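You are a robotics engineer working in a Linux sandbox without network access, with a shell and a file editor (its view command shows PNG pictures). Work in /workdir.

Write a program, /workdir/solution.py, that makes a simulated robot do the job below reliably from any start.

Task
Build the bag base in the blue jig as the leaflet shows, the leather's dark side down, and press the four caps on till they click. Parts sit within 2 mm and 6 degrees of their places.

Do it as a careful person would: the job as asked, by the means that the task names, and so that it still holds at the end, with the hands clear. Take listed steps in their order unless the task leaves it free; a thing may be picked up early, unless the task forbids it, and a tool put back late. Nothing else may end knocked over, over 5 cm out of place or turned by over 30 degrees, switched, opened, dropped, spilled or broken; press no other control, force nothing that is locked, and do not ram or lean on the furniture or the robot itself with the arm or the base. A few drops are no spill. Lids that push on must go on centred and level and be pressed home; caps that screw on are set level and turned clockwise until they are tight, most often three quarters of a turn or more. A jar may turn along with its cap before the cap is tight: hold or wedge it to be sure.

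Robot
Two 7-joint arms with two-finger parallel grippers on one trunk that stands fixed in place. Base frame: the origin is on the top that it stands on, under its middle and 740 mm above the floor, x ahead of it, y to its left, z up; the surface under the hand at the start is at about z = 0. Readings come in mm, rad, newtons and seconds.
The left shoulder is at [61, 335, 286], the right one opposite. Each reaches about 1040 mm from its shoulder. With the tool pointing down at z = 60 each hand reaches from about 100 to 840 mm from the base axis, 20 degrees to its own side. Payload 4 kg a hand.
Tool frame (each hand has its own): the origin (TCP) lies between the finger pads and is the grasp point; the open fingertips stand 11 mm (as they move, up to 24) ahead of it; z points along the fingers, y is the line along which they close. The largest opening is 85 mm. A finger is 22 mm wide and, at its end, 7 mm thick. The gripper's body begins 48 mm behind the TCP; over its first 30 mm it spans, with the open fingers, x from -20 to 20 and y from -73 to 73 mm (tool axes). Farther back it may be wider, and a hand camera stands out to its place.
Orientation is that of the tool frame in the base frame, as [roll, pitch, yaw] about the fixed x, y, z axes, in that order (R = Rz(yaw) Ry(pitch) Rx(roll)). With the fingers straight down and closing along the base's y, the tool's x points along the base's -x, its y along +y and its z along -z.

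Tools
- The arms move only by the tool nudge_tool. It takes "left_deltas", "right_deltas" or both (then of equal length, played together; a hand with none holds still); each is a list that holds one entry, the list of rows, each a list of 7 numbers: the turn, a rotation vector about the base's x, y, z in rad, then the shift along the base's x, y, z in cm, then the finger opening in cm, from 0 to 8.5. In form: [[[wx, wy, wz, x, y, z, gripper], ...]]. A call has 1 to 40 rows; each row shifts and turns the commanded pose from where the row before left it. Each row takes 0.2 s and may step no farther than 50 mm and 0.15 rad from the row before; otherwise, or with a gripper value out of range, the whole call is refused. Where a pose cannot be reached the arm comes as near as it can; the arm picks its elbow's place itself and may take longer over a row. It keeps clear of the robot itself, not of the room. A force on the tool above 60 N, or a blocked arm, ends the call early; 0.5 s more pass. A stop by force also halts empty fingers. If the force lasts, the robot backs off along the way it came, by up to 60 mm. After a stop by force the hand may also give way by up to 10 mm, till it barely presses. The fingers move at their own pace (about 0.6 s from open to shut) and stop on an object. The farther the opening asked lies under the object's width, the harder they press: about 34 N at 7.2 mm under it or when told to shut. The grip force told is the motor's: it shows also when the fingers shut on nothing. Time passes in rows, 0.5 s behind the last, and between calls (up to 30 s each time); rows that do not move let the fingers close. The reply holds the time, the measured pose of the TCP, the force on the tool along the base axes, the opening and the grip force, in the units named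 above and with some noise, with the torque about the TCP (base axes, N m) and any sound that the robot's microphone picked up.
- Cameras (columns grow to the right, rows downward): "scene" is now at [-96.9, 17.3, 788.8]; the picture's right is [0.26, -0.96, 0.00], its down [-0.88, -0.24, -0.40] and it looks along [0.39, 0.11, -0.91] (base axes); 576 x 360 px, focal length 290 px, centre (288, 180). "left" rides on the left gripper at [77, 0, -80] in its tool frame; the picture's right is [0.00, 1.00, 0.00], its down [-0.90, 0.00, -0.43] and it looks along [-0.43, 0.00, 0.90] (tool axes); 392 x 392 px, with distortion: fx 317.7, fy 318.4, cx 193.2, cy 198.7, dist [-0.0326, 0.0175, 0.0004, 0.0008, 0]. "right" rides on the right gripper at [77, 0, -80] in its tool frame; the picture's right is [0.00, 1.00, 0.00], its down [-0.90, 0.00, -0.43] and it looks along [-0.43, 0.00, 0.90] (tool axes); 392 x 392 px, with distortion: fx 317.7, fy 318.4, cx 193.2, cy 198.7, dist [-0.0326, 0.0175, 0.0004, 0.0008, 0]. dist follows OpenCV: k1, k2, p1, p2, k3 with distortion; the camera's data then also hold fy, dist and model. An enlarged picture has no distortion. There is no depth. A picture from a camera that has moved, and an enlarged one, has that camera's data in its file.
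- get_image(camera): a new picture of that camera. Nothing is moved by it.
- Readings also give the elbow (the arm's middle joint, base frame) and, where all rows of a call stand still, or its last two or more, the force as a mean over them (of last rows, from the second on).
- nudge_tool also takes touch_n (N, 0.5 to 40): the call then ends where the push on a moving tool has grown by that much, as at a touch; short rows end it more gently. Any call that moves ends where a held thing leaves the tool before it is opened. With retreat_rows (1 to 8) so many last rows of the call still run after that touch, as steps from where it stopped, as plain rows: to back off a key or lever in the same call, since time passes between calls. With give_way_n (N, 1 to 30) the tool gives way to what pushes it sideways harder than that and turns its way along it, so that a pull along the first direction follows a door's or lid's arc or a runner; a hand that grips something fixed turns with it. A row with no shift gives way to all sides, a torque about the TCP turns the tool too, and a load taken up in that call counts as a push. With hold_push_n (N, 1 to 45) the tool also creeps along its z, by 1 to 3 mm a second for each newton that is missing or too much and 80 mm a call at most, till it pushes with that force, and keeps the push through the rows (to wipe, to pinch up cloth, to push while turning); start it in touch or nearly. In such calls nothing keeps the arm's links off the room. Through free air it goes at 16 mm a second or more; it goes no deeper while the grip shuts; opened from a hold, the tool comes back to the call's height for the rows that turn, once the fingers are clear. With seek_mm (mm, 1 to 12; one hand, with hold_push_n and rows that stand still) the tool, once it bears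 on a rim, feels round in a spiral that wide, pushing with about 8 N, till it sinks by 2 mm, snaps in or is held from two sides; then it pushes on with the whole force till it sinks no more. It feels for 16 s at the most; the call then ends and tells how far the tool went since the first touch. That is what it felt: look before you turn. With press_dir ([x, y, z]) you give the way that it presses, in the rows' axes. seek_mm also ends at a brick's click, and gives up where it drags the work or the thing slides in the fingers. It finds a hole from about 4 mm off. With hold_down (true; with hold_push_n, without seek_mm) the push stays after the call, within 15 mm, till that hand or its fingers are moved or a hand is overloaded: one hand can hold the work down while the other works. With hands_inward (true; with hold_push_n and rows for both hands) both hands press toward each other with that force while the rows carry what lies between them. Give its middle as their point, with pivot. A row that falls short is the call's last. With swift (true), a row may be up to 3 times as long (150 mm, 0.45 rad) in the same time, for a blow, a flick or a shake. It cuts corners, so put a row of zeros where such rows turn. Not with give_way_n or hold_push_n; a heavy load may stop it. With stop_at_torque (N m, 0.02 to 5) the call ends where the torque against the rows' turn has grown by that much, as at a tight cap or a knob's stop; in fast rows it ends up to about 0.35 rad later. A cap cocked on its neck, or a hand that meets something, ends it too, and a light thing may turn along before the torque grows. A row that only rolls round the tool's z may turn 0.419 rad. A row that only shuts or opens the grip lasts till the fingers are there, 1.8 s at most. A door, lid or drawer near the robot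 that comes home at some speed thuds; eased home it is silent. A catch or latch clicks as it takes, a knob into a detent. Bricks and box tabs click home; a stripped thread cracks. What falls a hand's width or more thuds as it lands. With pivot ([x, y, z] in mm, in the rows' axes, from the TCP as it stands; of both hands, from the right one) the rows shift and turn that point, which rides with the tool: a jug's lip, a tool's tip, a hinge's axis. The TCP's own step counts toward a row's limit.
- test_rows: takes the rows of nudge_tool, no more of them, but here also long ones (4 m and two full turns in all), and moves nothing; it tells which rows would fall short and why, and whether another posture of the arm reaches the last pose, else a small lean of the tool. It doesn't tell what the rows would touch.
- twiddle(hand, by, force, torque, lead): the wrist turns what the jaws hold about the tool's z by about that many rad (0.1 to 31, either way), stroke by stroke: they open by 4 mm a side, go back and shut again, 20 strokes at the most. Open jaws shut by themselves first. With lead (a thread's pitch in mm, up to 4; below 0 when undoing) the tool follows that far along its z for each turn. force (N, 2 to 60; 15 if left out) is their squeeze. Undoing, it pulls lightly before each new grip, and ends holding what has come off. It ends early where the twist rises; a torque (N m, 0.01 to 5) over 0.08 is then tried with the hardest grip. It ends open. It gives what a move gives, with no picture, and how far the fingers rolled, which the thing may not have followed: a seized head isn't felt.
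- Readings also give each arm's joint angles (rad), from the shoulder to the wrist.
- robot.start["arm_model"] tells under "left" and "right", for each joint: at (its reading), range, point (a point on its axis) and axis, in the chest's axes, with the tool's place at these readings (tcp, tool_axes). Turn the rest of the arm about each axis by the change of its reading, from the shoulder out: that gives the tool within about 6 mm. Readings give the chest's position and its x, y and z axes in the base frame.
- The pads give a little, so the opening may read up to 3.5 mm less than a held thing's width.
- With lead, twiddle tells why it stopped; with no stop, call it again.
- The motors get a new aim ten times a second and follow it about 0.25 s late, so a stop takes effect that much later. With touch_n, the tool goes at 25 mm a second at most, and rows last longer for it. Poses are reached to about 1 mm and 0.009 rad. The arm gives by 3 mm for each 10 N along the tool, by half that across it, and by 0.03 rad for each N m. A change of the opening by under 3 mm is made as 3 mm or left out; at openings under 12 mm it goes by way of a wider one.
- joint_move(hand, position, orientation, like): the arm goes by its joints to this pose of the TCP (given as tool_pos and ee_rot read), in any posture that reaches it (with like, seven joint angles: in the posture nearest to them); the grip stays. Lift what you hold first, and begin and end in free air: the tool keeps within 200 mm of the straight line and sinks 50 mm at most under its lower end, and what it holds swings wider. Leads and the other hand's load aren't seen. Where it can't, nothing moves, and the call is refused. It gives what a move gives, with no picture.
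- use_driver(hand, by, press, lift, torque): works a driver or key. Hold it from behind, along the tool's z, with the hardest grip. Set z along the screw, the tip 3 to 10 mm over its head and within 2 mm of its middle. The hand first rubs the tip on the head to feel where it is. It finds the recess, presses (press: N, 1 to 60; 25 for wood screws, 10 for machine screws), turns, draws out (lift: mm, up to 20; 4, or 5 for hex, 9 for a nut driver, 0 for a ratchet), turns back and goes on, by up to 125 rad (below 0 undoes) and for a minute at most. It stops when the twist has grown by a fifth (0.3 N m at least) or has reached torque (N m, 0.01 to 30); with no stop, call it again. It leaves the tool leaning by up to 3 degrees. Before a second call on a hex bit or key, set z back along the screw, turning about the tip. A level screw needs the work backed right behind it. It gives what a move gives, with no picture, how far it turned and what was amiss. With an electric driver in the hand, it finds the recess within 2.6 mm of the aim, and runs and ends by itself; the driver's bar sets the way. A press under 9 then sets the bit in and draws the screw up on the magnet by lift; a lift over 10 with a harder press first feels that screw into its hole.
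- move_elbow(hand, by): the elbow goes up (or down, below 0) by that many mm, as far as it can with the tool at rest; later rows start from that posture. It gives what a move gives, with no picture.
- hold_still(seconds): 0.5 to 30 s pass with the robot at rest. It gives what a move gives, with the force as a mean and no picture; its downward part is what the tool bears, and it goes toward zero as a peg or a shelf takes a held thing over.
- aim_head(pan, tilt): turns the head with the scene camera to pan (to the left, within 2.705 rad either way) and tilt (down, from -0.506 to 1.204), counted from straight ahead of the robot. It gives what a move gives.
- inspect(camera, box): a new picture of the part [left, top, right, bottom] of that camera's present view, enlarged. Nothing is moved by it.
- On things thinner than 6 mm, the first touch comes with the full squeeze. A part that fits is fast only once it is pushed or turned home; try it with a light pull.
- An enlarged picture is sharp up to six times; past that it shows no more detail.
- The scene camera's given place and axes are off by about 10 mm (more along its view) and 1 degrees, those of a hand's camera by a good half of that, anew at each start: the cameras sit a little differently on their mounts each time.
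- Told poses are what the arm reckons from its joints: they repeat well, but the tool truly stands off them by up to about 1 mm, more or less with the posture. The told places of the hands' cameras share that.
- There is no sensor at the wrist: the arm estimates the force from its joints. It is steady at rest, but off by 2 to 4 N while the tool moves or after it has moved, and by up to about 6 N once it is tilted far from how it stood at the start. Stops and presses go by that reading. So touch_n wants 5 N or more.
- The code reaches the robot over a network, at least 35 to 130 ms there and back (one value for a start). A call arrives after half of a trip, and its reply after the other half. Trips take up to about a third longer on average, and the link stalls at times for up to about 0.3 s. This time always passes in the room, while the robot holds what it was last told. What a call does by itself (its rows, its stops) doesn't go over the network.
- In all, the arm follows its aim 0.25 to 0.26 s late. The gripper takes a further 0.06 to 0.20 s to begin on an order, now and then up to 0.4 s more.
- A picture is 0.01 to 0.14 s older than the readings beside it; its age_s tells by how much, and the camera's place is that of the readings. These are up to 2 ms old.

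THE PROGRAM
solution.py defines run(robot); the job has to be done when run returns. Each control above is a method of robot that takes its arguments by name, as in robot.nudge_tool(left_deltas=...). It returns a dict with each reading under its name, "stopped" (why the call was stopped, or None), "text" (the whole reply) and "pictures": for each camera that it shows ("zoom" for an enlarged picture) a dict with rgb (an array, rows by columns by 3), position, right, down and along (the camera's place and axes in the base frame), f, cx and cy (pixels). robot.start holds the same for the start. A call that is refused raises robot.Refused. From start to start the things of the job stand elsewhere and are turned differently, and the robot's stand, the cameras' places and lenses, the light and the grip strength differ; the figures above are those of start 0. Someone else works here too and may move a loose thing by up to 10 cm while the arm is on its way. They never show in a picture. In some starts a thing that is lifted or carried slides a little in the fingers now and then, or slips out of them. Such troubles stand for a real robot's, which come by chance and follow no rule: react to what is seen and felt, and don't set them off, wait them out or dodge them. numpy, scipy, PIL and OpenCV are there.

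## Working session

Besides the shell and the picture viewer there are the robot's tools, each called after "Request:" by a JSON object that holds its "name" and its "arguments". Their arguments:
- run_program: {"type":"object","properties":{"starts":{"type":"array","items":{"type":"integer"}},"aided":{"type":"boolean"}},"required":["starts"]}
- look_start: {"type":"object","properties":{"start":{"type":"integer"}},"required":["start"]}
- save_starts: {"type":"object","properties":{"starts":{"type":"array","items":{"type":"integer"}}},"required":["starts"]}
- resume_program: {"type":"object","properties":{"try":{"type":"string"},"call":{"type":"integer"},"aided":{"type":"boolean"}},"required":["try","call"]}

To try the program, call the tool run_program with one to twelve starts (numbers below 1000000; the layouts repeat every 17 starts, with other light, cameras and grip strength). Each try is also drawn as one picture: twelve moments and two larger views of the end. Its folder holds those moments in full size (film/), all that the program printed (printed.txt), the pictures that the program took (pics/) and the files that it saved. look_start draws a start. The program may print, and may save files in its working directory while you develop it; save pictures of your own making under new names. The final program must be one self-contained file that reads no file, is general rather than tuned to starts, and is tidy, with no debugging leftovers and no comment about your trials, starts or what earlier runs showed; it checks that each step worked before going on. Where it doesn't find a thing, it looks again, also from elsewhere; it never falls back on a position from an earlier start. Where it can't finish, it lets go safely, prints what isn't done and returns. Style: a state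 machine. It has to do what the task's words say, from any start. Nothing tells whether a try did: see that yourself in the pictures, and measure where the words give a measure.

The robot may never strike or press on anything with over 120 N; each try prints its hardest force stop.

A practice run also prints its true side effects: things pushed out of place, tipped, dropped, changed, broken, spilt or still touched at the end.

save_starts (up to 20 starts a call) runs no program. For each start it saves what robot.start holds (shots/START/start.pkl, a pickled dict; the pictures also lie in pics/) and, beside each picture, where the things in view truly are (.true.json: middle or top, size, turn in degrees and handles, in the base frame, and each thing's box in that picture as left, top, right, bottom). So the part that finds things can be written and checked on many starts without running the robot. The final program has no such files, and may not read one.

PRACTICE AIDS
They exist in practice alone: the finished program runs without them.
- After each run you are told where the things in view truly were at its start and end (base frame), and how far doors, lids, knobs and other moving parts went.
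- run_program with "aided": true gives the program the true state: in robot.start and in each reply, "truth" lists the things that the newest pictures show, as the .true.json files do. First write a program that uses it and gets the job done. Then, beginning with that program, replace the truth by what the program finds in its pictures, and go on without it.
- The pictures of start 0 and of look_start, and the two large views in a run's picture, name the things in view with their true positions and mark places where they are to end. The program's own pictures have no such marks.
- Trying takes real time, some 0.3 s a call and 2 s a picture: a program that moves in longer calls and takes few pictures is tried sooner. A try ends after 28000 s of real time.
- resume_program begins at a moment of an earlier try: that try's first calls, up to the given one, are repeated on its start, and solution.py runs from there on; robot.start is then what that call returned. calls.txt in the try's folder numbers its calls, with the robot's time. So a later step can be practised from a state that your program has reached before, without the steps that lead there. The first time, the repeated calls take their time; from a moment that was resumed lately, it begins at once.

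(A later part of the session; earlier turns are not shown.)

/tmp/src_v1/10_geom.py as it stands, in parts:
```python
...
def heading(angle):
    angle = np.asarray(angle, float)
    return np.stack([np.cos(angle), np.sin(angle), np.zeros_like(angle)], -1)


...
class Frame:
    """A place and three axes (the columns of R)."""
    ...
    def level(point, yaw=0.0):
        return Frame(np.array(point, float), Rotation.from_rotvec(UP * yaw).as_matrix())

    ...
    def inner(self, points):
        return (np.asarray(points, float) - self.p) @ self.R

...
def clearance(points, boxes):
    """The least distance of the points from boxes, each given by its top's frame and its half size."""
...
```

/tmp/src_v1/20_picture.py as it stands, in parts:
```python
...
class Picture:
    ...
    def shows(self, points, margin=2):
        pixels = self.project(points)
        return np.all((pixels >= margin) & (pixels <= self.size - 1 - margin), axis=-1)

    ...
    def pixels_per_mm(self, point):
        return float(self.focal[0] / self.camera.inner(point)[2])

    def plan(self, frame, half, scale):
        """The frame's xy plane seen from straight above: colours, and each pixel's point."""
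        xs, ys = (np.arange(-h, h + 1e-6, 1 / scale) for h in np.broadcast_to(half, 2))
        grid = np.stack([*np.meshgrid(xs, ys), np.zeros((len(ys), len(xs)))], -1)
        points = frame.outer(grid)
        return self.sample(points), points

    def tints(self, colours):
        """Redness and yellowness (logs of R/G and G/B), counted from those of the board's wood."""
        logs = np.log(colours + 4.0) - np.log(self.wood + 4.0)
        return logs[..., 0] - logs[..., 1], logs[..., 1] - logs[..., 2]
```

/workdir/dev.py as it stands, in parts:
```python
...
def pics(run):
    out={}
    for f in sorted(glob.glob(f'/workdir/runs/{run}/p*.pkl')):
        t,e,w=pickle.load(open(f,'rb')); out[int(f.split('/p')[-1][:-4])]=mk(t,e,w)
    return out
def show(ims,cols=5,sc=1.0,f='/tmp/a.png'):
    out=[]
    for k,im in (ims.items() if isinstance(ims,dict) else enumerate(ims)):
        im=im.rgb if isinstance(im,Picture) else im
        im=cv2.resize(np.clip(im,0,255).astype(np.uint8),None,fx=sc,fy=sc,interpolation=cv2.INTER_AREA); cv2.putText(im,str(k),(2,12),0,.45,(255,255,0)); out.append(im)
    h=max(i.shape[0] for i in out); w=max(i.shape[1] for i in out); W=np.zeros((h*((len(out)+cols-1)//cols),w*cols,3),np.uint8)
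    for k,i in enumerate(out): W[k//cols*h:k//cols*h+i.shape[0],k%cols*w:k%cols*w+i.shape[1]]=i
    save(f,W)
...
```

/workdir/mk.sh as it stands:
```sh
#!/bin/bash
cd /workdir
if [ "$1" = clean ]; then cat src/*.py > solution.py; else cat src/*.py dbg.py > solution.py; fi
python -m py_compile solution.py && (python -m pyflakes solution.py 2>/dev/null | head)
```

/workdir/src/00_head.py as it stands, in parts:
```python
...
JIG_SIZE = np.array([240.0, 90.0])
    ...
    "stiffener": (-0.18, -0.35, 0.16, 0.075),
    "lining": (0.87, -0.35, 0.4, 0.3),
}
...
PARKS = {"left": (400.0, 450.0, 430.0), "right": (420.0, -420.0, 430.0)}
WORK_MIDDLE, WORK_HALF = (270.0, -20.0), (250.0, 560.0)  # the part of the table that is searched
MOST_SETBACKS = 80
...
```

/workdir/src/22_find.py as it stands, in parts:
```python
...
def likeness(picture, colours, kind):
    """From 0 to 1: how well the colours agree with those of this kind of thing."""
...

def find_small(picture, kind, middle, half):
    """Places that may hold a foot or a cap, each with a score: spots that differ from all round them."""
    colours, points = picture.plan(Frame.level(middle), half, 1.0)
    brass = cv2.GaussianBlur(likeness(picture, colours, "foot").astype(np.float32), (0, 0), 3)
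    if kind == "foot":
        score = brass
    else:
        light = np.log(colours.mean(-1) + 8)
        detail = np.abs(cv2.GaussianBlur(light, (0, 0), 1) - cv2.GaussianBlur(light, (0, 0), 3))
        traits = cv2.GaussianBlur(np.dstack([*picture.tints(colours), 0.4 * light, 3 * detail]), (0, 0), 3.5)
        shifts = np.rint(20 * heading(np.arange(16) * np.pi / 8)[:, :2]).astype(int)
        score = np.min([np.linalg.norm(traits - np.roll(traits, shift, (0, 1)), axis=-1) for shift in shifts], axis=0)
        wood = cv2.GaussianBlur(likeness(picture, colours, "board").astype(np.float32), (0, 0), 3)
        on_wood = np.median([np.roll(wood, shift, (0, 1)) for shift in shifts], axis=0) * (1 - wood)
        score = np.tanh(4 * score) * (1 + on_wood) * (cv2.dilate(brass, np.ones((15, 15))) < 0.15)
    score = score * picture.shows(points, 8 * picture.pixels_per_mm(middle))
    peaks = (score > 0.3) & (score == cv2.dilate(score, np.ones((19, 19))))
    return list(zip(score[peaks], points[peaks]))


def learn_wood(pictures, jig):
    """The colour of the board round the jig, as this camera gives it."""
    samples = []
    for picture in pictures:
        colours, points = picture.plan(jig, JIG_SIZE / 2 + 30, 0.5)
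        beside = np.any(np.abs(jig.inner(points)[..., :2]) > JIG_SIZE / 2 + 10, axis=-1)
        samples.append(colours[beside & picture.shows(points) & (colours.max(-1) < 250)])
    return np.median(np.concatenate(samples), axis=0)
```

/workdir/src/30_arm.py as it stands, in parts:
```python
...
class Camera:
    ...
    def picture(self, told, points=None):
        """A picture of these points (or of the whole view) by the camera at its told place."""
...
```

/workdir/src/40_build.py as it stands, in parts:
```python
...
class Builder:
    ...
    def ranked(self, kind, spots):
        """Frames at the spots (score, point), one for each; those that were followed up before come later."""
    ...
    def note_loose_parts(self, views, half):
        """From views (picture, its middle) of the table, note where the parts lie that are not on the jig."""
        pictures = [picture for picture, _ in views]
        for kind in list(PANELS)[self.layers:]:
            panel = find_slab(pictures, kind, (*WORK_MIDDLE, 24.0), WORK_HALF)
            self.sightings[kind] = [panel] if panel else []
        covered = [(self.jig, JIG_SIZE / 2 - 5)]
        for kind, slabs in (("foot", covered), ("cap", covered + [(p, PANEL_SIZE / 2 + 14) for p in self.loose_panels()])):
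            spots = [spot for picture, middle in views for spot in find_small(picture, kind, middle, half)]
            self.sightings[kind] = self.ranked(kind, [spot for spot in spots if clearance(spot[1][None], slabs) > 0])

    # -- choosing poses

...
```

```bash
        twist = max(abs(target[3] - arm.bearing(target) - arm.side * np.pi) for target in path)
        return (max(0.0, 15 - comfort) / 10 + 10 * max(0.0, twist - 2.7) + 0.1 * abs(path[0][3] - arm.aim[3])
                + 1.0 * (arm is not self.arm) + self.chance.uniform(0, np.clip(self.stuck - 1, 0, 4)))

    def choose(self, options):
        """Takes the cheapest of the options (cost, arm, path) that is in reach; gives its path."""
        ranked = sorted(options, key=lambda option: option[0] + self.strain(*option[1:]))
        for batch in (ranked[:15], ranked[15:90]):
            for arm in dict.fromkeys(option[1] for option in batch):
                self.use(arm)
                for _, _, path in [option for option in batch if option[1] is arm]:
                    if arm.reaches(*arm.route(path[0]), *path[1:]):
                        return path
        raise Setback("no way to reach it")

    def jig_yaws(self, across):
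        """The two yaws of the hand with its camera along the jig or across it, each with a cost."""
        usual = 0.0 if across else self.arm.side * np.pi / 2
        nearest = usual + wrap(self.jig.yaw + across * np.pi / 2 - usual, np.pi)
        return [(cost, self.arm.wound(self.jig.p, nearest + turn)) for cost, turn in ((0.0, 0.0), (5.0, np.pi))]

    def small_grasps(self, arm, kind, part):
        """Ways (cost, pose) to take a foot by its pin, or a cap by its sides."""
        slant = np.sin(part.tilt)
        if kind == "foot":
            tips = part.outer([0, 0, 3.0 + 9.5 * slant]) - UP * 5 * slant ** 2
        else:
            tips = part.outer([0, 0, -CAP_HEIGHT / 2])
            tips[2] -= (CAP_RADIUS - 2.5) * slant + (CAP_HEIGHT / 2 - 1.2) * abs(np.cos(part.tilt))
        all_round = np.arange(12) * np.pi / 6
        if part.tilt < UPRIGHT:
            leans = (0.0, 0.2, -0.2, 0.4, -0.4) if kind == "foot" else (0.0, 0.2, -0.2)
            ways = [(12 * lean ** 2, yaw, lean) for yaw in all_round for lean in leans]
        elif slant < UPRIGHT:
            ways = [(0.0, yaw, -0.3) for yaw in all_round]
        else:
            along = np.arctan2(-part.R[1, 2], -part.R[0, 2])
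            ways = [(5 * abs(turn) + 3 * abs(lean + 0.05), along + turn, lean)
                    for turn in (0.0, 0.2, -0.2, 0.4, -0.4) for lean in (0.0, -0.2, 0.2)]
        points, boxes = hand_points(OPENINGS[kind]), self.boxes(but_near=part.p)
        grasps = [(cost, pose(tips + UP * 8 * abs(lean), arm.wound(tips, yaw), lean)) for cost, yaw, lean in ways]
        return [(cost + max(0.0, 6 - clearance(hand_frame(grasp).outer(points), boxes)), grasp) for cost, grasp in grasps]

    def panel_grasps(self, arm, kind, part):
        """Ways (cost, pose) to take a panel across its width."""
        points, boxes = hand_points(OPENINGS["panel"]), self.boxes()
        ways = []
        for offset, turn, lean in product((0.0, 28.0, -28.0, 73.0, -73.0), (0.0, np.pi), (0.0, 0.2, -0.2)):
            tips = part.outer([offset, 0, -PANELS[kind] - 2.5 - finger_rise(WIDTHS["panel"])])
            hand = Frame(tips, part.R @ Rotation.from_euler("ZY", [turn, lean]).as_matrix() @ DOWN)
            grasp = hand_pose(hand, arm.wound(tips, part.yaw + turn))
            cost = abs(offset) / 50 + 5 * abs(lean) + 0.3 * abs(grasp[3] - arm.side * np.pi / 2)
            ways.append((cost + 0.3 * max(0.0, -clearance(hand.outer(points), boxes)), grasp))
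        return ways

    def landings(self):
        """Ways (cost, pose) to put the held part down: a panel on the rack, others upright on the bare board."""
        arm, held = self.arm, self.held
        if held.kind in PANELS:
            home = self.homes[held.kind]
            return [(0.0, held.carried_to(home.p, arm.wound(home.p, home.yaw + turn))) for turn in (0.0, np.pi)]
        lean = np.clip(held.lean, -0.4, 1.05)
        points, boxes = hand_points(OPENINGS["cap"]), self.boxes()
        ways = []
        for spot, yaw in product(self.bare, np.arange(4) * np.pi / 2):
            down = pose(np.zeros(3), arm.wound(spot, yaw), lean)
            down[:3] = spot + UP * UNDERSIDES[held.kind] - hand_frame(down).outer(held.frame.p)
            room = min(clearance(hand_frame(raised(down, 6)).outer(points), boxes), clearance(spot[None], boxes) - 20)
            if hand_frame(down).outer(HAND_SPINE[-1])[0] < WORK_MIDDLE[0] + 80:
                ways.append((max(0.0, 15 - room) + level_distance(spot, self.jig.p) / 100, down))
        return ways

    # -- steps that the states share

    def grips(self, kind):
        return -2.5 < self.arm.opening - WIDTHS[shape_of(kind)] < 1.5

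    @property
    def part(self):
        """The held part's frame."""
        return self.arm.frame.times(self.held.frame)

    def look_from_above(self, point, half):
        """A picture of this point on the jig from straight above it, and the yaw to work there with."""
        arm, lean = self.arm, self.held.lean if self.held else 0.0
        options = []
        for (cost, across), turn in product(self.jig_yaws(True), (0.0, 0.4, -0.4)):
            work = pose(point + UP * 5, across + turn, lean)
            lens = hand_frame(pose(np.zeros(3), *work[3:])).times(arm.lens_place)
            view = pose(at_height(point - lens.p - 8 * heading(work[3]), TRAVEL_HEIGHT), *work[3:])
            options.append((cost + 5 * abs(turn), arm, [view, work]))
        view, _ = self.choose(options)
        arm.travel(view)
        return arm.look(around(point, half)), view[3]

    def hover(self, mouth, yaw, height):
        """The pose with the held part's underside this high over the point where it is to go in."""
        shift = np.array([*AIM_SHIFTS[self.held.misses], height + UNDERSIDES[self.held.kind]])
        return self.held.carried_to(mouth + shift, yaw)

    def insert(self, mouth, yaw, height, depth):
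        """Lower the held part from this height over the mouth till it touches. Gives how deep it then is."""
        self.arm.settle(self.hover(mouth, yaw, height))
        if not self.arm.lower(self.arm.aim[2] - height - depth - 6, step=1.5):
            raise Setback(f"nothing was felt under the {self.held.kind}")
        return mouth[2] - self.part.p[2] + UNDERSIDES[self.held.kind]

    def missed(self):
        """The state after the held part did not go in."""
        print(f"The {self.held.kind} did not go in.")
        self.arm.rise(TRAVEL_HEIGHT, step=8.0)
        self.held.misses += 1
        if self.held.misses < len(AIM_SHIFTS):
            return self.fitting
        raise Setback(f"the {self.held.kind} keeps missing its place")

    def let_go(self, gap):
        self.arm.move(raised(self.arm.aim, 0.5))
        self.arm.grip(gap)
        self.held = None
        self.arm.rise(TRAVEL_HEIGHT, step=12.0)

    # -- states: looking

    def survey(self):
        """Park both arms and look over the table with the scene camera."""
        for arm in self.arms[::-1]:
            arm.park()
        self.robot.aim_head(pan=0.0, tilt=1.2)
        told = told_camera(self.robot.get_image(camera="scene")["pictures"]["scene"])
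        tiles = [np.array([x, y, 14.0]) for x in (130.0, 390.0) for y in (-370.0, -30.0, 310.0)]
        pictures = [self.scene.picture(told, around(tile, [150, 190, 0])) for tile in tiles]
        jig = find_slab(pictures, "jig", (*WORK_MIDDLE, 24.0), WORK_HALF)
        if jig is None:
            raise Setback("the jig is not in sight")
        if self.jig is None:
            self.jig = jig
            self.scene.wood = learn_wood(pictures, jig)
            for picture in pictures:
                picture.wood = self.scene.wood
        self.take_jig(jig)
        self.note_loose_parts(list(zip(pictures, tiles)), (170.0, 230.0))
        if not any(arm.calibrated for arm in self.arms):
            self.stands = [(panel.moved([along, 0, -3, 0, 0, 0]), (6.0, 44.0))
                           for panel in self.loose_panels() for along in (RAIL_OFFSET, -RAIL_OFFSET)]
            self.stands += [(Frame.level(at_height(cap.p, 24.0)), 9.0) for cap in self.sightings["cap"][:4]]
        wood, points = likeness_plan(pictures, "board", (*WORK_MIDDLE, BOARD_TOP), WORK_HALF, 0.5)
        room = cv2.distanceTransform(np.uint8(cv2.blur(wood, (3, 3)) > 0.4), cv2.DIST_L2, 3) * 2
        self.bare = list(points[::10, ::10][room[::10, ::10] > 35])
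        return self.inspect if all(arm.calibrated for arm in self.arms) else self.calibrate

    def calibrate(self):
        """Find how a hand's camera truly sits, from the empty pockets, and feel the jig's height."""
        arm = next(arm for arm in self.arms[::-1] if not arm.calibrated)
        self.use(arm)
        arm.camera.wood = self.scene.wood
        along = self.jig_yaws(False)[0][1]
        arm.gap = 85.0
        arm.travel(arm.view(self.jig.p, along, 270.0))
        jig, seen_before = find_slab([arm.look()], "jig", at_height(self.jig.p, 24.0), 180.0), self.jig
        if jig is None or level_distance(jig.p, seen_before.p) > 40:
            raise Setback("the jig is not where it was seen")
        self.take_jig(jig)
        arm.gap = 0.0
        arm.travel(pose(self.jig.p + UP * 8, along))
        if not arm.lower(JIG_TOP - 7, step=1.0) or abs(arm.pose[2] - JIG_TOP) > 3:
            raise Setback("the jig's top is not where it should be")
        arm.table += arm.pose[2] - JIG_TOP
        arm.aim = arm.pose
        arm.rise(JIG_TOP + 15)
        arm.gap = 85.0
        sights, error = [], np.zeros(6)
        for turn, shift in ((0.0, 50.0), (0.0, -50.0), (1.0, 0.0), (-np.pi / 2, -50.0), (-np.pi / 2, 50.0), (-0.8, 0.0)):
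            view = arm.view(self.jig.outer([0, shift, 0]), along + arm.side * turn, 195.0)
            if not arm.reaches(*arm.route(view)):
                continue
            arm.travel(view)
            picture = arm.look(self.jig.outer(PATTERN * [1.35, 2.7, 1]))
            picture.camera = picture.told.moved(error)
            for k, place in enumerate(self.places(JIG_TOP)):
                pocket, support = locate_circle(picture, place, POCKET, 13)
                if support > 0.6:
                    sights.append((picture, k, picture.project(pocket.p)))
            if len(sights) < 3:
                raise Setback("the pockets are not seen")
            error, self.jig, scatter = calibrate_camera(sights, self.jig, error)
        if len(sights) < 14 or scatter > 0.8:
            raise Setback("the views of the pockets do not agree")
        arm.camera.error = error
        arm.camera.wood = learn_wood([arm.look()], self.jig)
        arm.calibrated = True
        if all(arm.calibrated for arm in self.arms):
            return self.inspect
        self.correct_scene(self.jig.p - seen_before.p)
        return self.calibrate

    def correct_scene(self, shift):
        """Bring the scene camera, and what it has shown, in line with the hands."""
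        told = told_camera(self.robot.get_image(camera="scene")["pictures"]["scene"])
        self.scene.error = np.append(shift @ told.R, np.zeros(3))
        for frame in [*sum(self.sightings.values(), []), *(top for top, _ in self.stands)]:
            frame.p = frame.p + shift
        self.bare = [point + shift for point in self.bare]

    def sweep(self):
        """Look over the table from nearer, with the hands' cameras."""
        views = []
        for y, x in product((400.0, 200.0, 0.0, -200.0, -400.0), (130.0, 340.0)):
            tile = np.array([x, y, 14.0])
            ways = [(arm, arm.view(tile, yaw, 300.0)) for arm in self.arms for yaw in np.arange(4) * np.pi / 2]
            with suppress(Setback):
                view, = self.choose([(0.0, arm, [view]) for arm, view in ways if view[0] < 350])
                self.arm.gap = 85.0
                self.arm.travel(view)
                views.append((self.arm.look(), tile))
        if views:
            self.note_loose_parts(views, 135.0)
        return self.seek

    def inspect(self):
        """Look at the jig from close by and note what is properly in it, and what strays on it."""
        arm = self.arm
        view, = self.choose([(cost + 3 * abs(turn), arm, [arm.view(self.jig.p, yaw + turn, 200.0)])
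                             for cost, yaw in self.jig_yaws(True) for turn in (0.0, 0.4, -0.4)])
        arm.gap = 85.0
        arm.travel(view)
        picture = arm.look(self.jig.outer(PATTERN * [1.8, 4, 1]))
        jig = find_slab([picture], "jig", at_height(self.jig.p, 24.0), 150.0)
        if jig is None or level_distance(jig.p, self.jig.p) > 20:
            raise Setback("the jig is not where it was seen")
        self.take_jig(jig)

        def share(kind, point, half):
            return likeness(picture, picture.plan(Frame.level(point, self.jig.yaw), half, 1)[0], kind).mean()

        if not any(self.caps):
            self.check_panels(picture, [share(kind, self.jig.p + UP * 8, (50, 15)) for kind in ("jig", *PANELS)])
        if self.layers == 0:
            self.feet = [filled and share("foot", head, 5) > 0.4 and locate(picture, Frame.level(head), HEAD, 5)[1] > 0.5
                         for filled, head in zip(self.feet, self.places(HEAD_TOP))]
        if self.wanted == "cap":
            for k, crown in enumerate(self.places(STACK_TOPS[-1] + CAP_HEIGHT + 1)):
                if share("lining", crown, 4) > 0.3:
                    self.caps[k] = False
                elif not self.caps[k] and self.stuck % 3 != 2:
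                    return partial(self.press, k)
            if all(self.caps):
                return self.finish
        if self.wanted not in PANELS:
            self.note_strays(picture)
        return self.seek if self.sightings[self.wanted] and self.stuck % 4 != 3 else self.sweep

    def check_panels(self, picture, shares):
        """Count the panels that lie flat over the pins; the colours' shares tell which is uppermost."""
        self.layers = top = int(np.argmax(shares))
        if top == 0:
            return
        flat = Frame.level(at_height(self.jig.p, STACK_TOPS[top]), self.jig.yaw)
        panel, _ = locate(picture, flat, PANEL, 7, "xyw")
        panel, support = fit([picture], panel, PANEL, "xyzvw")
        if all(self.feet) and support > 0.5 and np.all(np.abs(panel.outer(PATTERN) - flat.outer(PATTERN)) < (5, 5, 3)):
            self.take_jig(panel)
        else:
            self.layers = top - 1
            kind = list(PANELS)[top - 1]
            self.sightings[kind] = [find_slab([picture], kind, flat.p + UP * 5, 150.0) or flat]

    def note_strays(self, picture):
        """Add the wanted feet or caps that lie loose on the jig to the sightings."""
        kind, z = self.wanted, STACK_TOPS[self.layers] + 3
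        fitted = [place for place, filled in zip(self.places(z), self.feet) if filled]
        spots = [(score, point) for score, point in find_small(picture, kind, at_height(self.jig.p, z), 130.0)
                 if np.all(np.abs(self.jig.inner(point)[:2]) < JIG_SIZE / 2)
                 and all(level_distance(point, place) > 11 for place in fitted)]
        strays = self.ranked(kind, [spot for spot in spots if spot[0] > 0.6])
        self.sightings[kind] = strays + self.sightings[kind] if self.stuck % 2 == 0 or self.stuck == 1 else self.sightings[kind] + strays

    # -- states: fetching

    def seek(self):
        """Look closely at the next part."""
        kind = self.wanted
        if not self.sightings[kind]:
            raise Setback(f"no {kind} is in sight")
        rough = self.sightings[kind].pop(0)
        self.visited.append((kind, rough.p))
        part = self.measure_panel(kind, rough) if kind in PANELS else self.measure_small(kind, rough)
        return partial(self.grasp, kind, part)

    def measure_small(self, kind, rough):
        options = []
        for arm in self.arms:
            arm.gap = 40.0
            for cost, grasp in self.small_grasps(arm, kind, rough):
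                back = rough.p + UP * 80 + 60 * min(1 + grasp[4], 1) * heading(grasp[3])
                options.append((cost, arm, [pose(back, *grasp[3:]), pose(rough.p + UP * 48, *grasp[3:]), grasp]))
        first, second, _ = self.choose(options)
        arm = self.arm
        arm.travel(first)
        pictures = [arm.look(around(rough.p, 32))]
        spots = find_small(pictures[0], kind, rough.p, 60.0)
        if not spots:
            raise Setback(f"the {kind} is not where it was seen")
        near = max(spots, key=lambda spot: spot[0] - level_distance(spot[1], rough.p) / 30)[1]
        arm.travel(pose(near + UP * 48, *second[3:]))
        pictures.append(arm.look(around(near, 24)))
        part = measure_foot(pictures, near) if kind == "foot" else measure_cap(pictures, near)
        if part is None:
            raise Setback(f"the {kind} could not be measured")
        return part

    def measure_panel(self, kind, rough):
        options = []
        for arm in self.arms:
            arm.gap = 85.0
            for (cost, grasp), shift in product(self.panel_grasps(arm, kind, rough), (0.0, 35.0)):
                options.append((cost + shift / 100, arm, [arm.view(rough.p + [shift, 0, 0], grasp[3], 215.0), grasp]))
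        view, _ = self.choose(options)
        self.arm.travel(view)
        picture = self.arm.look()
        slab = find_slab([picture], kind, rough.p, 150.0)
        if slab is None:
            raise Setback(f"the {kind} is not where it was seen")
        part, _ = fit([picture], slab, PANEL, "xyzw", widths=(5.0, 2.5, 1.5))
        part, support = fit([picture], part, PANEL, "xyzuvw")
        if support < 0.5:
            raise Setback(f"the {kind} could not be measured")
        self.homes.setdefault(kind, part)
        return Frame.level(part.p, part.yaw) if part.tilt < 0.03 else part

    def grasp(self, kind, part):
        """Take the measured part and lift it."""
        shape = shape_of(kind)
        ways = self.panel_grasps if kind in PANELS else self.small_grasps
        height = 17.0 if kind == "foot" else 10.0
        self.arm.gap = OPENINGS[shape]
        above, grasp = self.choose([(cost + 4 * (arm is not self.arm), arm, [raised(grasp, height), grasp])
                                    for arm in self.arms for cost, grasp in ways(arm, kind, part)])
        arm = self.arm
        arm.gap = OPENINGS[shape]
        arm.travel(above)
        arm.settle(above, 0.5)
        if arm.lower(arm.aim[2] - height):
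            if arm.pose[2] > grasp[2] + 2.5:
                raise Setback(f"the fingers met something beside the {kind}")
            arm.move(raised(arm.aim, 0.8))
        arm.grip(SQUEEZES[shape])
        if not self.grips(kind):
            raise Setback(f"the fingers missed the {kind}")
        self.held = Held(kind, arm.frame.inverse().times(part))
        self.held.frame = Frame(self.held.frame.p * [1, 0, 1], DOWN @ Rotation.from_euler("y", -self.held.lean).as_matrix())
        arm.move(raised(arm.aim, 12.0), step=6.0)
        return self.set_down if part.tilt > UPRIGHT and kind not in PANELS else self.fitting

    def set_down(self):
        """Put the held part down, to be taken anew."""
        arm, kind = self.arm, self.held.kind
        start, above, down = self.choose([
            (cost, arm, [pose(at_height(down, TRAVEL_HEIGHT), down[3]), raised(down, 50), down])
            for cost, down in self.landings()])
        arm.travel(start)
        arm.move(above, raised(down, 16))
        if not arm.lower(down[2] - 14, step=1.5):
            raise Setback(f"nothing was felt under the {kind}")
        self.sightings[kind].insert(0, Frame.level(at_height(self.part.p, 24.0 if kind in PANELS else 14.0), down[3]))
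        self.let_go(max(OPENINGS[shape_of(kind)], 28.0))
        arm.move(start)
        return self.inspect if kind in PANELS else self.seek

    # -- states: fitting

    def fit_foot(self):
        """Stand the held foot in the next empty pocket."""
        arm, k = self.arm, self.feet.index(False)
        place = self.places(JIG_TOP)[k]
        picture, yaw = self.look_from_above(place, 20)
        pocket, support = locate_circle(picture, place, POCKET, 10)
        if support < 0.6:
            raise Setback("the pocket is not where it was seen")
        arm.travel(self.hover(pocket.p, yaw, 9))
        short = JIG_TOP - POCKET_FLOOR - self.insert(pocket.p, yaw, 6, JIG_TOP - POCKET_FLOOR)
        if short > 1.5 and not arm.feel_way_in():
            return self.missed()
        self.let_go(OPENINGS["foot"])
        self.feet[k], self.stuck = True, 0
        return self.inspect

    def fit_panel(self):
        """Lay the held panel over the four pins."""
        arm, held, top = self.arm, self.held, STACK_TOPS[self.layers]
        ends = self.places(top).reshape(2, 2, 3).mean(axis=1)
        aside = self.jig.R[:, 1] * 86 * np.sign(self.jig.R[0, 1] * (WORK_MIDDLE[0] - self.jig.p[0]))
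        *views, work = self.choose([
            (cost, arm, [*(pose(end + aside + UP * 80, yaw, held.lean) for end in ends),
                         held.carried_to(at_height(self.jig.p, PIN_TOP), yaw)]) for cost, yaw in self.jig_yaws(False)])
        pictures = []
        for end, view in zip(ends, views):
            arm.travel(view)
            pictures.append(arm.look(around(end, 36)))
        if self.layers == 0:
            found = [locate(pictures[k // 2], Frame.level(place), HEAD, 7) for k, place in enumerate(self.places(top))]
            heads = np.array([head.p for head, _ in found])
            stack = pattern_frame(heads)
            support = min(support for _, support in found) * (np.abs(stack.outer(PATTERN) - heads).max() < 1.5)
        else:
            stack = match(pictures[0], Frame.level(at_height(self.jig.p, top), self.jig.yaw), PANEL, 7)
            stack, support = fit(pictures, stack, PANEL, "xyw", widths=(2.5, 1.2, 0.6))
        if support < 0.5:
            raise Setback("the pins are not where they were seen")
        self.take_jig(stack)
        mouth, yaw = at_height(stack.p, PIN_TOP), work[3] + wrap(stack.yaw - work[3], np.pi)
        arm.travel(self.hover(mouth, yaw, 16))
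        local = held.frame.outer(PANEL.points)
        unhidden = PANEL.only((local[:, 0] > 16) | (np.abs(local[:, 1]) < 20))
        picture = arm.look()
        panel, support = fit([picture], self.part, unhidden, "xzv", widths=(3.0, 1.5, 0.7, 0.6))
        if support < 0.4:
            raise Setback("the panel is not in the hand as it was taken")
        held.frame = arm.frame.inverse().times(panel)
        if self.insert(mouth, yaw, 3, PIN_TOP - top) < 3.5:
            return self.missed()
        self.let_go(OPENINGS["panel"])
        self.stuck = 0
        return self.inspect

    def fit_cap(self):
        """Set the held cap on the next bare pin and press it."""
        arm, k = self.arm, self.caps.index(False)
        place = self.places(PIN_TOP)[k]
        picture, yaw = self.look_from_above(place, 10)
        tip, support = locate(picture, Frame.level(place), PIN_TIP, 6)
        if support < 0.6:
            raise Setback("the pin is not where it was seen")
        arm.travel(self.hover(tip.p, yaw, 10))
        picture = arm.look(around(self.part.p, 14))
        cap, support = max((fit([picture], self.part.moved([0, 0, slide, 0, 0, 0]), CROWN, "z") for slide in (0, -2, -4)),
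                           key=lambda found: found[1])
        if support < 0.45:
            raise Setback("the cap is not in the hand as it was taken")
        self.held.frame = arm.frame.inverse().times(cap)
        if self.insert(tip.p, yaw, 3, PIN_TOP - STACK_TOPS[-1]) < 1.8:
            return self.missed()
        self.caps[k] = arm.push(25.0)
        self.let_go(OPENINGS["cap"])
        self.stuck = 0
        return self.inspect

    def press(self, k):
        """Press the cap that sits on this pin home with the closed fingertips."""
        arm, home = self.arm, STACK_TOPS[-1] + CAP_HEIGHT + CAP_DOME
        place = self.places(home)[k]
        picture, yaw = self.look_from_above(place, 16)
        crown, support = locate_circle(picture, place, CROWN, 8)
        if support > 0.5 and level_distance(crown.p, place) < 4:
            arm.gap = 0.0
            arm.travel(pose(crown.p + UP * 10, yaw))
            if arm.lower(home - 4, step=1.5) and arm.pose[2] < home + 3.5:
                self.caps[k] = arm.push(40.0) or arm.pose[2] < home + 1.5
            arm.rise(TRAVEL_HEIGHT)
        if self.caps[k]:
            return self.inspect
        self.sightings["cap"].insert(0, Frame.level(at_height(crown.p, PIN_TOP)))
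        return self.seek

    # -- states: after a setback, and the end

    def recover(self):
        """Get clear, and choose how to go on."""
        arm = self.arm
        arm.rest()
        if self.held and not self.grips(self.held.kind):
            self.held = None
        if not arm.parked:
            if not self.held and arm.gap < arm.opening + 2:
                arm.grip(min(arm.opening + 10, 85.0))
            with suppress(Setback):
                arm.rise(TRAVEL_HEIGHT, step=8.0)
        if not self.held:
            return self.survey
        self.held.setbacks += 1
        troubled = self.held.setbacks > 2 or self.held.misses >= len(AIM_SHIFTS) or abs(self.held.lean) > 0.6
        return self.set_down if troubled else self.find_jig

    def find_jig(self):
        """With a part in the hand, look for the jig again from higher up."""
        arm, pictures = self.arm, []
        for x in (WORK_MIDDLE[0] + 40, WORK_MIDDLE[0] - 80):
            arm.travel(arm.view(np.array([x, self.jig.p[1], JIG_TOP]), arm.side * np.pi / 2, 300.0))
            pictures.append(arm.look())
        jig = find_slab(pictures, "jig", at_height(self.jig.p, 24.0), 250.0)
        if jig is None:
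            raise Setback("the jig is not in sight")
        self.take_jig(jig)
        return self.fitting

    def finish(self):
        for arm in self.arms:
            arm.park()
        print("The bag base is built, and its four caps are pressed home.")

    def give_up(self):
        """Put down what is held, get clear, and tell what is not done."""
        def lay_down():
            self.arm.lower(-5.0)
            self.let_go(85.0)

        for step in (self.set_down, lay_down):
            if self.held:
                with suppress(Setback, self.robot.Refused):
                    step()
        for arm in self.arms:
            with suppress(Setback, self.robot.Refused):
                arm.park()
        print(f"Not done: {4 - sum(self.feet)} feet, {len(PANELS) - self.layers} panels "
              f"and {4 - sum(self.caps)} caps are still to be fitted.")


def run(robot):
    Builder(robot).run()
E
python - <<'E'
def sub(f,a,b,n=1):
    s=open(f).read(); assert s.count(a)>=1,(f,a); open(f,'w').write(s.replace(a,b) if n==0 else s.replace(a,b,n))
sub('/workdir/src/00_head.py','from functools import cached_property\n','from functools import cached_property, partial\nfrom itertools import product\n')
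sub('/workdir/src/40_build.py',"""print(f"Setback at '{state.__name__}': {setback}")""","""print(f"Setback: {setback}")""")
sub('/workdir/src/30_arm.py',"self.wood = np.ones(3)","self.wood = np.array(WOOD)")
sub('/workdir/src/00_head.py',"TINTS = {","WOOD = (140.0, 134.0, 109.0)  # till the board itself has been seen\nTINTS = {")
sub('/workdir/dbg.py',"MOST_SETBACKS=4","MOST_SETBACKS=12; MOST_SETBACKS_A_PART=6")
sub('/workdir/dbg.py',"_wrapm(Builder,'choose'","_wrapm(Builder,'insert',lambda s,a,r,n:(a[0],_s(r),s.held.frame.p,'part',s.part.p))\n_wrapm(Builder,'choose'")
sub('/workdir/dbg.py',"self.feet,self.layers,self.caps,","sum(self.feet),self.layers,sum(self.caps),")
E
./mk.sh; cat > t10.py <<'E'
from dev import *
P=pics('018_start0'); Q=pics('018_start2')
def S(r): return f'{r[0].p} yaw {np.degrees(r[0].yaw):.2f} tilt {np.degrees(r[0].tilt):.1f} s {r[1]:.2f}'
for R,k,y,kind,z in [(P,360,52,'lining',42),(P,376,52,'lining',42),(P,433,52,'lining',42),(Q,403,4,'lining',42),(Q,419,4,'lining',42),(Q,368,4,'stiffener',39),(Q,326,4,'leather',36)]:
    a=locate(R[k],Frame.level((219,y+1,z),np.pi/2),PANEL,7,'xyw'); print(k,S(a),'|',S(fit([R[k]],a[0],PANEL,'xyzvw')))
    if z==42: print('    ',[(round(float(s),2),p[:2].round().tolist()) for s,p in find_small(R[k],'cap',np.array([220,y,45.]),130.) if abs(p[0]-220)<45 and abs(p[1]-y)<120])
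for R,k,y in [(P,120,53),(Q,167,3),(Q,289,3)]: print(k,[(round(float(s),2),p[:2].round().tolist()) for s,p in find_small(R[k],'foot',np.array([220,y,35.]),130.)])
E
python t10.py
```

```text
360 [220.43  52.22  42.  ] yaw 89.68 tilt 0.0 s 0.78 | [220.12  52.46  42.53] yaw 89.57 tilt 0.2 s 0.82
     [(1.56, [244.0, -47.0]), (0.7, [218.0, -45.0]), (0.93, [195.0, -41.0]), (1.03, [263.0, -40.0]), (1.05, [262.0, -30.0]), (0.84, [203.0, -21.0]), (0.39, [252.0, -4.0]), (0.33, [250.0, 11.0]), (0.3, [252.0, 28.0]), (0.98, [205.0, 131.0]), (0.71, [219.0, 149.0]), (1.67, [242.0, 151.0])]
376 [220.57  52.31  42.  ] yaw 89.58 tilt 0.0 s 0.63 | [220.49  52.43  42.3 ] yaw 89.47 tilt 0.1 s 0.57
     [(1.57, [244.0, -47.0]), (0.7, [218.0, -45.0]), (0.94, [195.0, -41.0]), (1.06, [260.0, -28.0]), (0.85, [234.0, -22.0]), (0.45, [250.0, -4.0]), (0.39, [249.0, 12.0]), (0.33, [248.0, 88.0]), (0.86, [234.0, 126.0]), (0.98, [205.0, 131.0]), (0.73, [219.0, 149.0]), (1.58, [242.0, 151.0]), (0.76, [181.0, 153.0])]
433 [219.86  51.55  42.  ] yaw 89.92 tilt 0.0 s 0.65 | [219.64  51.84  42.35] yaw 89.78 tilt 0.3 s 0.66
     [(1.54, [244.0, -48.0]), (0.72, [218.0, -45.0]), (0.93, [195.0, -42.0]), (1.04, [260.0, -29.0]), (0.87, [203.0, -22.0]), (0.89, [234.0, -22.0]), (0.38, [251.0, -3.0]), (0.32, [247.0, 18.0]), (0.98, [204.0, 130.0]), (1.05, [261.0, 134.0]), (0.71, [218.0, 148.0]), (1.62, [242.0, 151.0])]
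403 [220.44   3.82  42.  ] yaw 90.19 tilt 0.0 s 0.77 | [220.18   3.89  42.49] yaw 90.17 tilt 0.1 s 0.76
     [(0.71, [219.0, -93.0]), (1.58, [243.0, -91.0]), (0.94, [195.0, -90.0]), (0.81, [204.0, -70.0]), (0.33, [248.0, -34.0]), (0.84, [204.0, 78.0]), (0.88, [234.0, 78.0]), (0.93, [195.0, 97.0]), (0.69, [218.0, 102.0]), (1.6, [241.0, 102.0])]
419 [220.64   3.76  42.  ] yaw 90.09 tilt 0.0 s 0.74 | [220.25   3.93  42.71] yaw 90.05 tilt 0.1 s 0.75
     [(1.67, [242.0, -95.0]), (0.73, [219.0, -93.0]), (0.94, [195.0, -90.0]), (0.81, [235.0, -71.0]), (0.8, [204.0, -70.0]), (0.84, [204.0, 78.0]), (0.87, [234.0, 78.0]), (0.91, [195.0, 97.0]), (0.67, [219.0, 101.0]), (1.55, [244.0, 103.0])]
368 [220.92   4.14  39.  ] yaw 90.02 tilt 0.0 s 0.87 | [220.62   4.08  39.53] yaw 90.01 tilt 0.0 s 0.86
326 [221.     3.42  36.  ] yaw 90.23 tilt 0.0 s 0.85 | [220.84   3.44  36.29] yaw 90.21 tilt 0.0 s 0.86
120 [(0.95, [203.0, 125.0])]
167 [(0.94, [233.0, 76.0]), (0.95, [204.0, 77.0])]
289 [(0.94, [204.0, -71.0]), (0.94, [233.0, -70.0]), (0.94, [233.0, 76.0]), (0.95, [204.0, 77.0])]
```

```bash
cd /workdir && cat > t10.py <<'E'
from dev import *
P=pics('018_start0')
def T(p,pt,r=4):
    c=p.plan(Frame.level(pt),r,1)[0]; a,b=p.tints(c); return np.array([a.mean(),b.mean(),a.std(),b.std(),np.log(c.mean()/p.wood.mean())])
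for k,pt in [(433,(205,127,50)),(433,(235,127,50)),(383,(290,-137,23)),(380,(290,-137,23)),(437,(290,-287,23)),(440,(290,-287,23)),(433,(220,50,42)),(433,(185,50,28)),(433,(120,50,0))]: print(k,pt,T(P[k],pt))
for k in range(7,13):
    for pt in [(295,-137,20),(296,-237,20),(297,-289,20),(80,150,0),(450,-200,0),(172,323,24)]:
        if P[k].shows(np.array(pt,float),10): P[k].wood=P[367].wood; print('scene',k,pt,T(P[k],pt,3))
E
python t10.py
```

```text
433 (205, 127, 50) [-0.2  -0.25  0.04  0.02  0.23]
433 (235, 127, 50) [-0.23 -0.23  0.04  0.02  0.07]
383 (290, -137, 23) [-0.27 -0.23  0.04  0.03 -0.03]
380 (290, -137, 23) [-0.16 -0.28  0.04  0.03  0.51]
437 (290, -287, 23) [-0.17 -0.29  0.04  0.02  0.47]
440 (290, -287, 23) [-0.33 -0.23  0.09  0.04 -0.1 ]
433 (220, 50, 42) [ 0.85 -0.35  0.03  0.02 -0.53]
433 (185, 50, 28) [-0.45 -0.74  0.05  0.02 -0.55]
433 (120, 50, 0) [-0.18 -0.24  0.01  0.01  0.12]
scene 8 (80, 150, 0) [-0.19 -0.24  0.01  0.    0.1 ]
scene 9 (80, 150, 0) [-0.19 -0.24  0.    0.    0.09]
scene 9 (172, 323, 24) [-0.18 -0.32  0.01  0.   -0.08]
scene 10 (296, -237, 20) [-0.2  -0.27  0.05  0.02  0.29]
scene 10 (297, -289, 20) [-0.28 -0.25  0.06  0.04  0.06]
scene 10 (450, -200, 0) [-0.21 -0.24  0.    0.    0.08]
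scene 11 (295, -137, 20) [-0.18 -0.27  0.05  0.02  0.35]
scene 11 (450, -200, 0) [-0.21 -0.24  0.01  0.    0.08]
```

```bash
cd /workdir && python - <<'E'
def sub(f,a,b,n=1):
    s=open(f).read(); assert s.count(a)>=1,(f,a); open(f,'w').write(s.replace(a,b) if n==0 else s.replace(a,b,n))
sub('src/00_head.py','''    "lining": (0.87''','''    "cap": (-0.23, -0.25, 0.2, 0.14),
    "lining": (0.87''')
s=open('src/22_find.py').read()
i=s.index('def find_small'); j=s.index('def learn_wood')
s=s[:i]+'''def find_small(picture, kind, middle, half):
    """Places that may hold a foot or a cap, each with a score: brass spots, or grey ones unlike all round them."""
    colours, points = picture.plan(Frame.level(middle), half, 1.0)

    def blurred(plan, width):
        return cv2.GaussianBlur(np.float32(plan), (0, 0), width)

    score = blurred(likeness(picture, colours, kind), 3)
    if kind == "cap":
        light = np.log(colours.mean(-1) + 8)
        detail = np.abs(blurred(light, 1) - blurred(light, 3))
        traits = blurred(np.dstack([*picture.tints(colours), 0.4 * light, 3 * detail]), 3.5)
        shifts = np.rint(20 * heading(np.arange(16) * np.pi / 8)[:, :2]).astype(int)
        unlike = np.min([np.linalg.norm(traits - np.roll(traits, shift, (0, 1)), axis=-1) for shift in shifts], axis=0)
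        grey_round = np.median([np.roll(score, shift, (0, 1)) for shift in shifts], axis=0)
        print_round = blurred(light < blurred(light, 10) - 0.3, 30) * grey_round > 0.012  # as on the leaflet
        score = np.tanh(6 * unlike) * np.minimum(1, 2 * score) * (1 - 0.3 * grey_round) * ~print_round
    score = score * picture.shows(points, 8 * picture.pixels_per_mm(middle))
    peaks = (score > 0.3) & (score == cv2.dilate(score, np.ones((19, 19))))
    return list(zip(score[peaks], points[peaks]))


'''+s[j:]
open('src/22_find.py','w').write(s)
E
cat t2.py | head -20; cat > t10.py <<'E'
from dev import *
P=pics('018_start0'); Q=pics('018_start2')
def L(sp): return [(round(float(s),2),*p[:2].round().astype(int).tolist()) for s,p in sorted(sp,key=lambda s:-s[0])]
for R,k,y in [(P,360,52),(P,433,52),(Q,403,4)]:
    print(L([(s,p) for s,p in find_small(R[k],'cap',np.array([220,y,45.]),130.) if abs(p[0]-220)<45 and abs(p[1]-y)<120]))
tiles = [np.array([x, y, 14.0]) for x in (130.0, 390.0) for y in (-370.0, -30.0, 310.0)]
for R,k in ((P,7),(P,367),(Q,7),(Q,410)):
    w=R[max(R)].wood if max(R) in (419,) else None
    wood=[p.wood for j,p in R.items() if p.size[0]==576][-1]
    sp=[]
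    for j,t in enumerate(tiles):
        R[k+j].wood=wood; sp+=find_small(R[k+j],'cap',t,(170.,230.))
    print(L(sp))
E
python t10.py
```

```text
from dev import *
for s,yJ in ((1,-47),(2,3),(7,53),(9,-47),(10,53),(14,53)):
    D=pickle.load(open(f'runs/010_start{s}/data.pkl','rb')); P=[mk(t,wood=np.array([1.1,1.05,.85])*130) for t in D['scene'][1:]]
    J=find_slab(P,'jig',(270,-20,24),(250,560)); w=learn_wood(P,J)
    for p in P: p.wood=w
    for k in ('foot','cap'):
        c=sorted([x for p in P for x in find_small(p,k,(270,-20,14),(250,560)) if np.any(abs(J.inner(x[1])[:2])>[110,40])],key=lambda x:-x[0])
        print('  ',k,' '.join(f'{a:.2f}({b[0]-J.p[0]+220:.0f},{b[1]-J.p[1]+yJ:.0f})' for a,b in c[:14]),len(c))
[(1.0, 205, 131), (0.9, 262, -30), (0.84, 263, -41), (0.82, 262, 134)]
[(1.0, 204, 130), (0.97, 235, 134), (0.91, 261, -29), (0.85, 263, -41), (0.79, 261, 126)]
[]
[(0.99, 298, -186), (0.98, 298, -186), (0.98, 297, -136), (0.98, 299, -236), (0.98, 299, -287), (0.86, 198, -598), (0.61, 202, 232), (0.47, 69, -558), (0.47, 388, -333), (0.47, 527, 261), (0.46, 155, 232), (0.45, 206, 416), (0.44, 271, -336), (0.44, 389, 236), (0.42, 209, 375), (0.41, 39, -343), (0.4, 514, 256), (0.39, 215, -574), (0.38, 279, -334), (0.36, 74, 525), (0.36, 210, 263), (0.35, 177, 227), (0.33, 223, -553), (0.33, 209, 456), (0.33, 27, -5), (0.31, 77, -578), (0.31, 532, 201), (0.31, 251, -337), (0.3, 196, 446)]
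[(1.0, 217, 133), (1.0, 217, 133), (0.98, 293, -137), (0.98, 295, -288), (0.98, 295, -238), (0.9, 194, -600), (0.53, 66, -560), (0.49, 531, 199), (0.46, 386, -333), (0.42, 211, -576), (0.42, 280, -335), (0.39, 34, -344), (0.36, 511, 255), (0.36, 521, 259), (0.36, 218, -556), (0.35, 272, -336), (0.35, 22, -7), (0.34, 253, -338), (0.34, 130, 335), (0.33, 301, -335), (0.33, 136, -317), (0.32, 69, 523)]
[(0.98, 314, -295), (0.98, 313, -194), (0.98, 314, -244), (0.98, 312, -194), (0.92, 209, 189), (0.88, 176, 189), (0.6, 216, 168), (0.6, 216, 168), (0.54, 316, -343), (0.53, 406, -257), (0.53, 153, -170), (0.52, 152, -152), (0.52, 170, 167), (0.51, 170, 167), (0.5, 217, 351), (0.48, 407, -271), (0.47, 222, 200), (0.45, 397, 170), (0.45, 394, 358), (0.45, 406, -292), (0.44, 406, -310), (0.43, 221, 307), (0.43, 153, -171), (0.43, 187, -395), (0.41, 219, 334), (0.39, 192, 164), (0.39, 397, 169), (0.39, 392, 373), (0.39, 58, -349), (0.38, 149, 162), (0.37, 406, -389), (0.37, 149, 162), (0.37, 163, -371), (0.35, 191, 164), (0.34, 295, -391), (0.34, 272, -392), (0.33, 50, -10), (0.31, 396, 338), (0.31, 209, -544), (0.31, 227, -544), (0.31, 272, -392), (0.3, 112, 284), (0.3, 157, -288), (0.3, 173, 371)]
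[(0.98, 296, -286), (0.98, 296, -235), (0.98, 294, -185), (0.98, 295, -185), (0.68, 299, -333), (0.68, 225, -599), (0.51, 207, -593), (0.46, 388, -307), (0.44, 129, 323), (0.42, 388, -379), (0.41, 169, -387), (0.4, 40, -340), (0.4, 214, -541), (0.36, 31, 7), (0.34, 84, -518), (0.33, 380, 217), (0.33, 374, 383), (0.33, 139, -276), (0.31, 74, 502), (0.3, 22, -15), (0.3, 271, -382), (0.3, 199, 533)]
```

```bash
cd /workdir && python - <<'E'
from dev import *
Q=pics('018_start2')
show([Q[7],Q[10],Q[9],Q[12]],cols=2)
E
```

```text
(no output)
```

View /tmp/a.png

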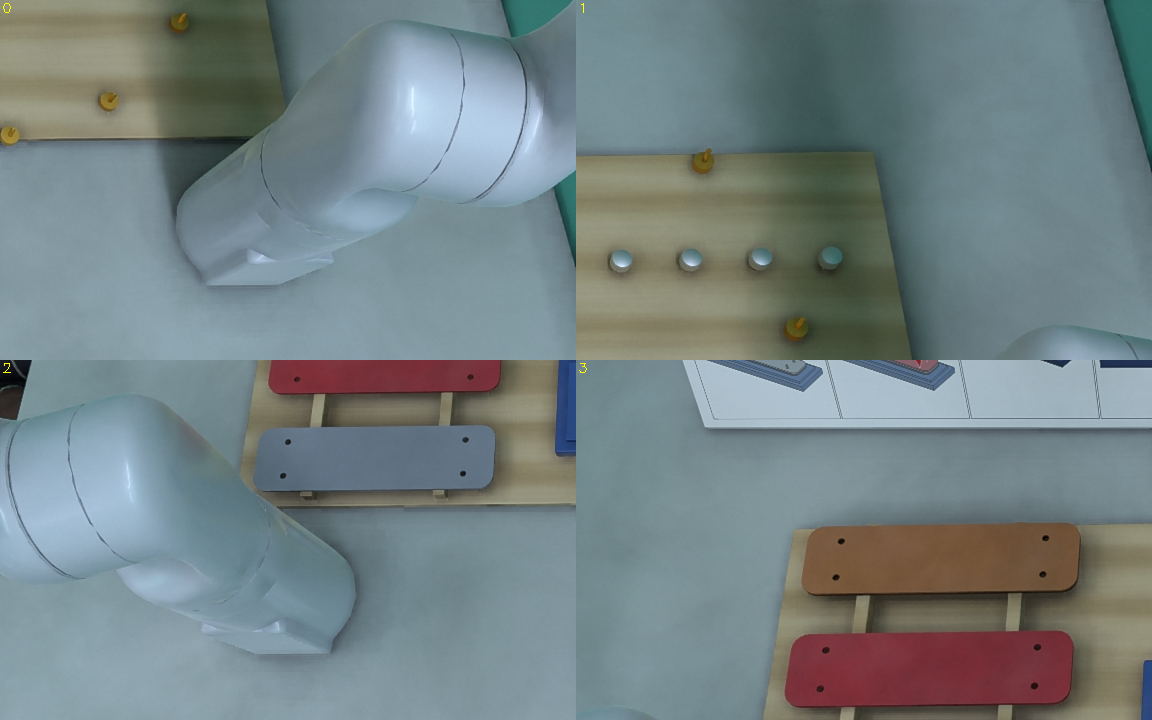

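```bash
cd /workdir && python - <<'E'
def sub(f,a,b,n=1):
    s=open(f).read(); assert s.count(a)>=1,(f,a); open(f,'w').write(s.replace(a,b) if n==0 else s.replace(a,b,n))
sub('src/00_head.py','"cap": (-0.23, -0.25, 0.2, 0.14)','"cap": (-0.3, -0.24, 0.3, 0.15)')
sub('src/00_head.py','(250.0, 560.0)','(250.0, 520.0)')
f='src/40_build.py'
sub(f,'''            self.sightings[kind] = self.ranked(kind, [spot for spot in spots if clearance(spot[1][None], slabs) > 0])''','''            self.sightings[kind] = self.ranked(kind, [
                (score, point) for score, point in spots
                if clearance(point[None], slabs) > 0 and np.all(np.abs(point[:2] - WORK_MIDDLE) < WORK_HALF)])''')
sub(f,'np.all(np.abs(self.jig.inner(point)[:2]) < JIG_SIZE / 2)','np.all(np.abs(self.jig.inner(point)[:2]) < JIG_SIZE / 2 - (3, 10))')
E
python t10.py | tail -2 | cut -c1-200; ./mk.sh
```

```text
[(0.98, 314, -295), (0.98, 313, -194), (0.98, 314, -244), (0.98, 312, -194), (0.97, 317, -348), (0.92, 209, 189), (0.88, 176, 189), (0.6, 216, 168), (0.6, 216, 168), (0.53, 406, -257), (0.53, 153, -17
[(0.98, 296, -286), (0.98, 296, -235), (0.98, 294, -185), (0.98, 295, -185), (0.97, 299, -338), (0.81, 226, -599), (0.45, 388, -307), (0.44, 129, 323), (0.41, 40, -340), (0.41, 169, -387), (0.4, 388, 
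```

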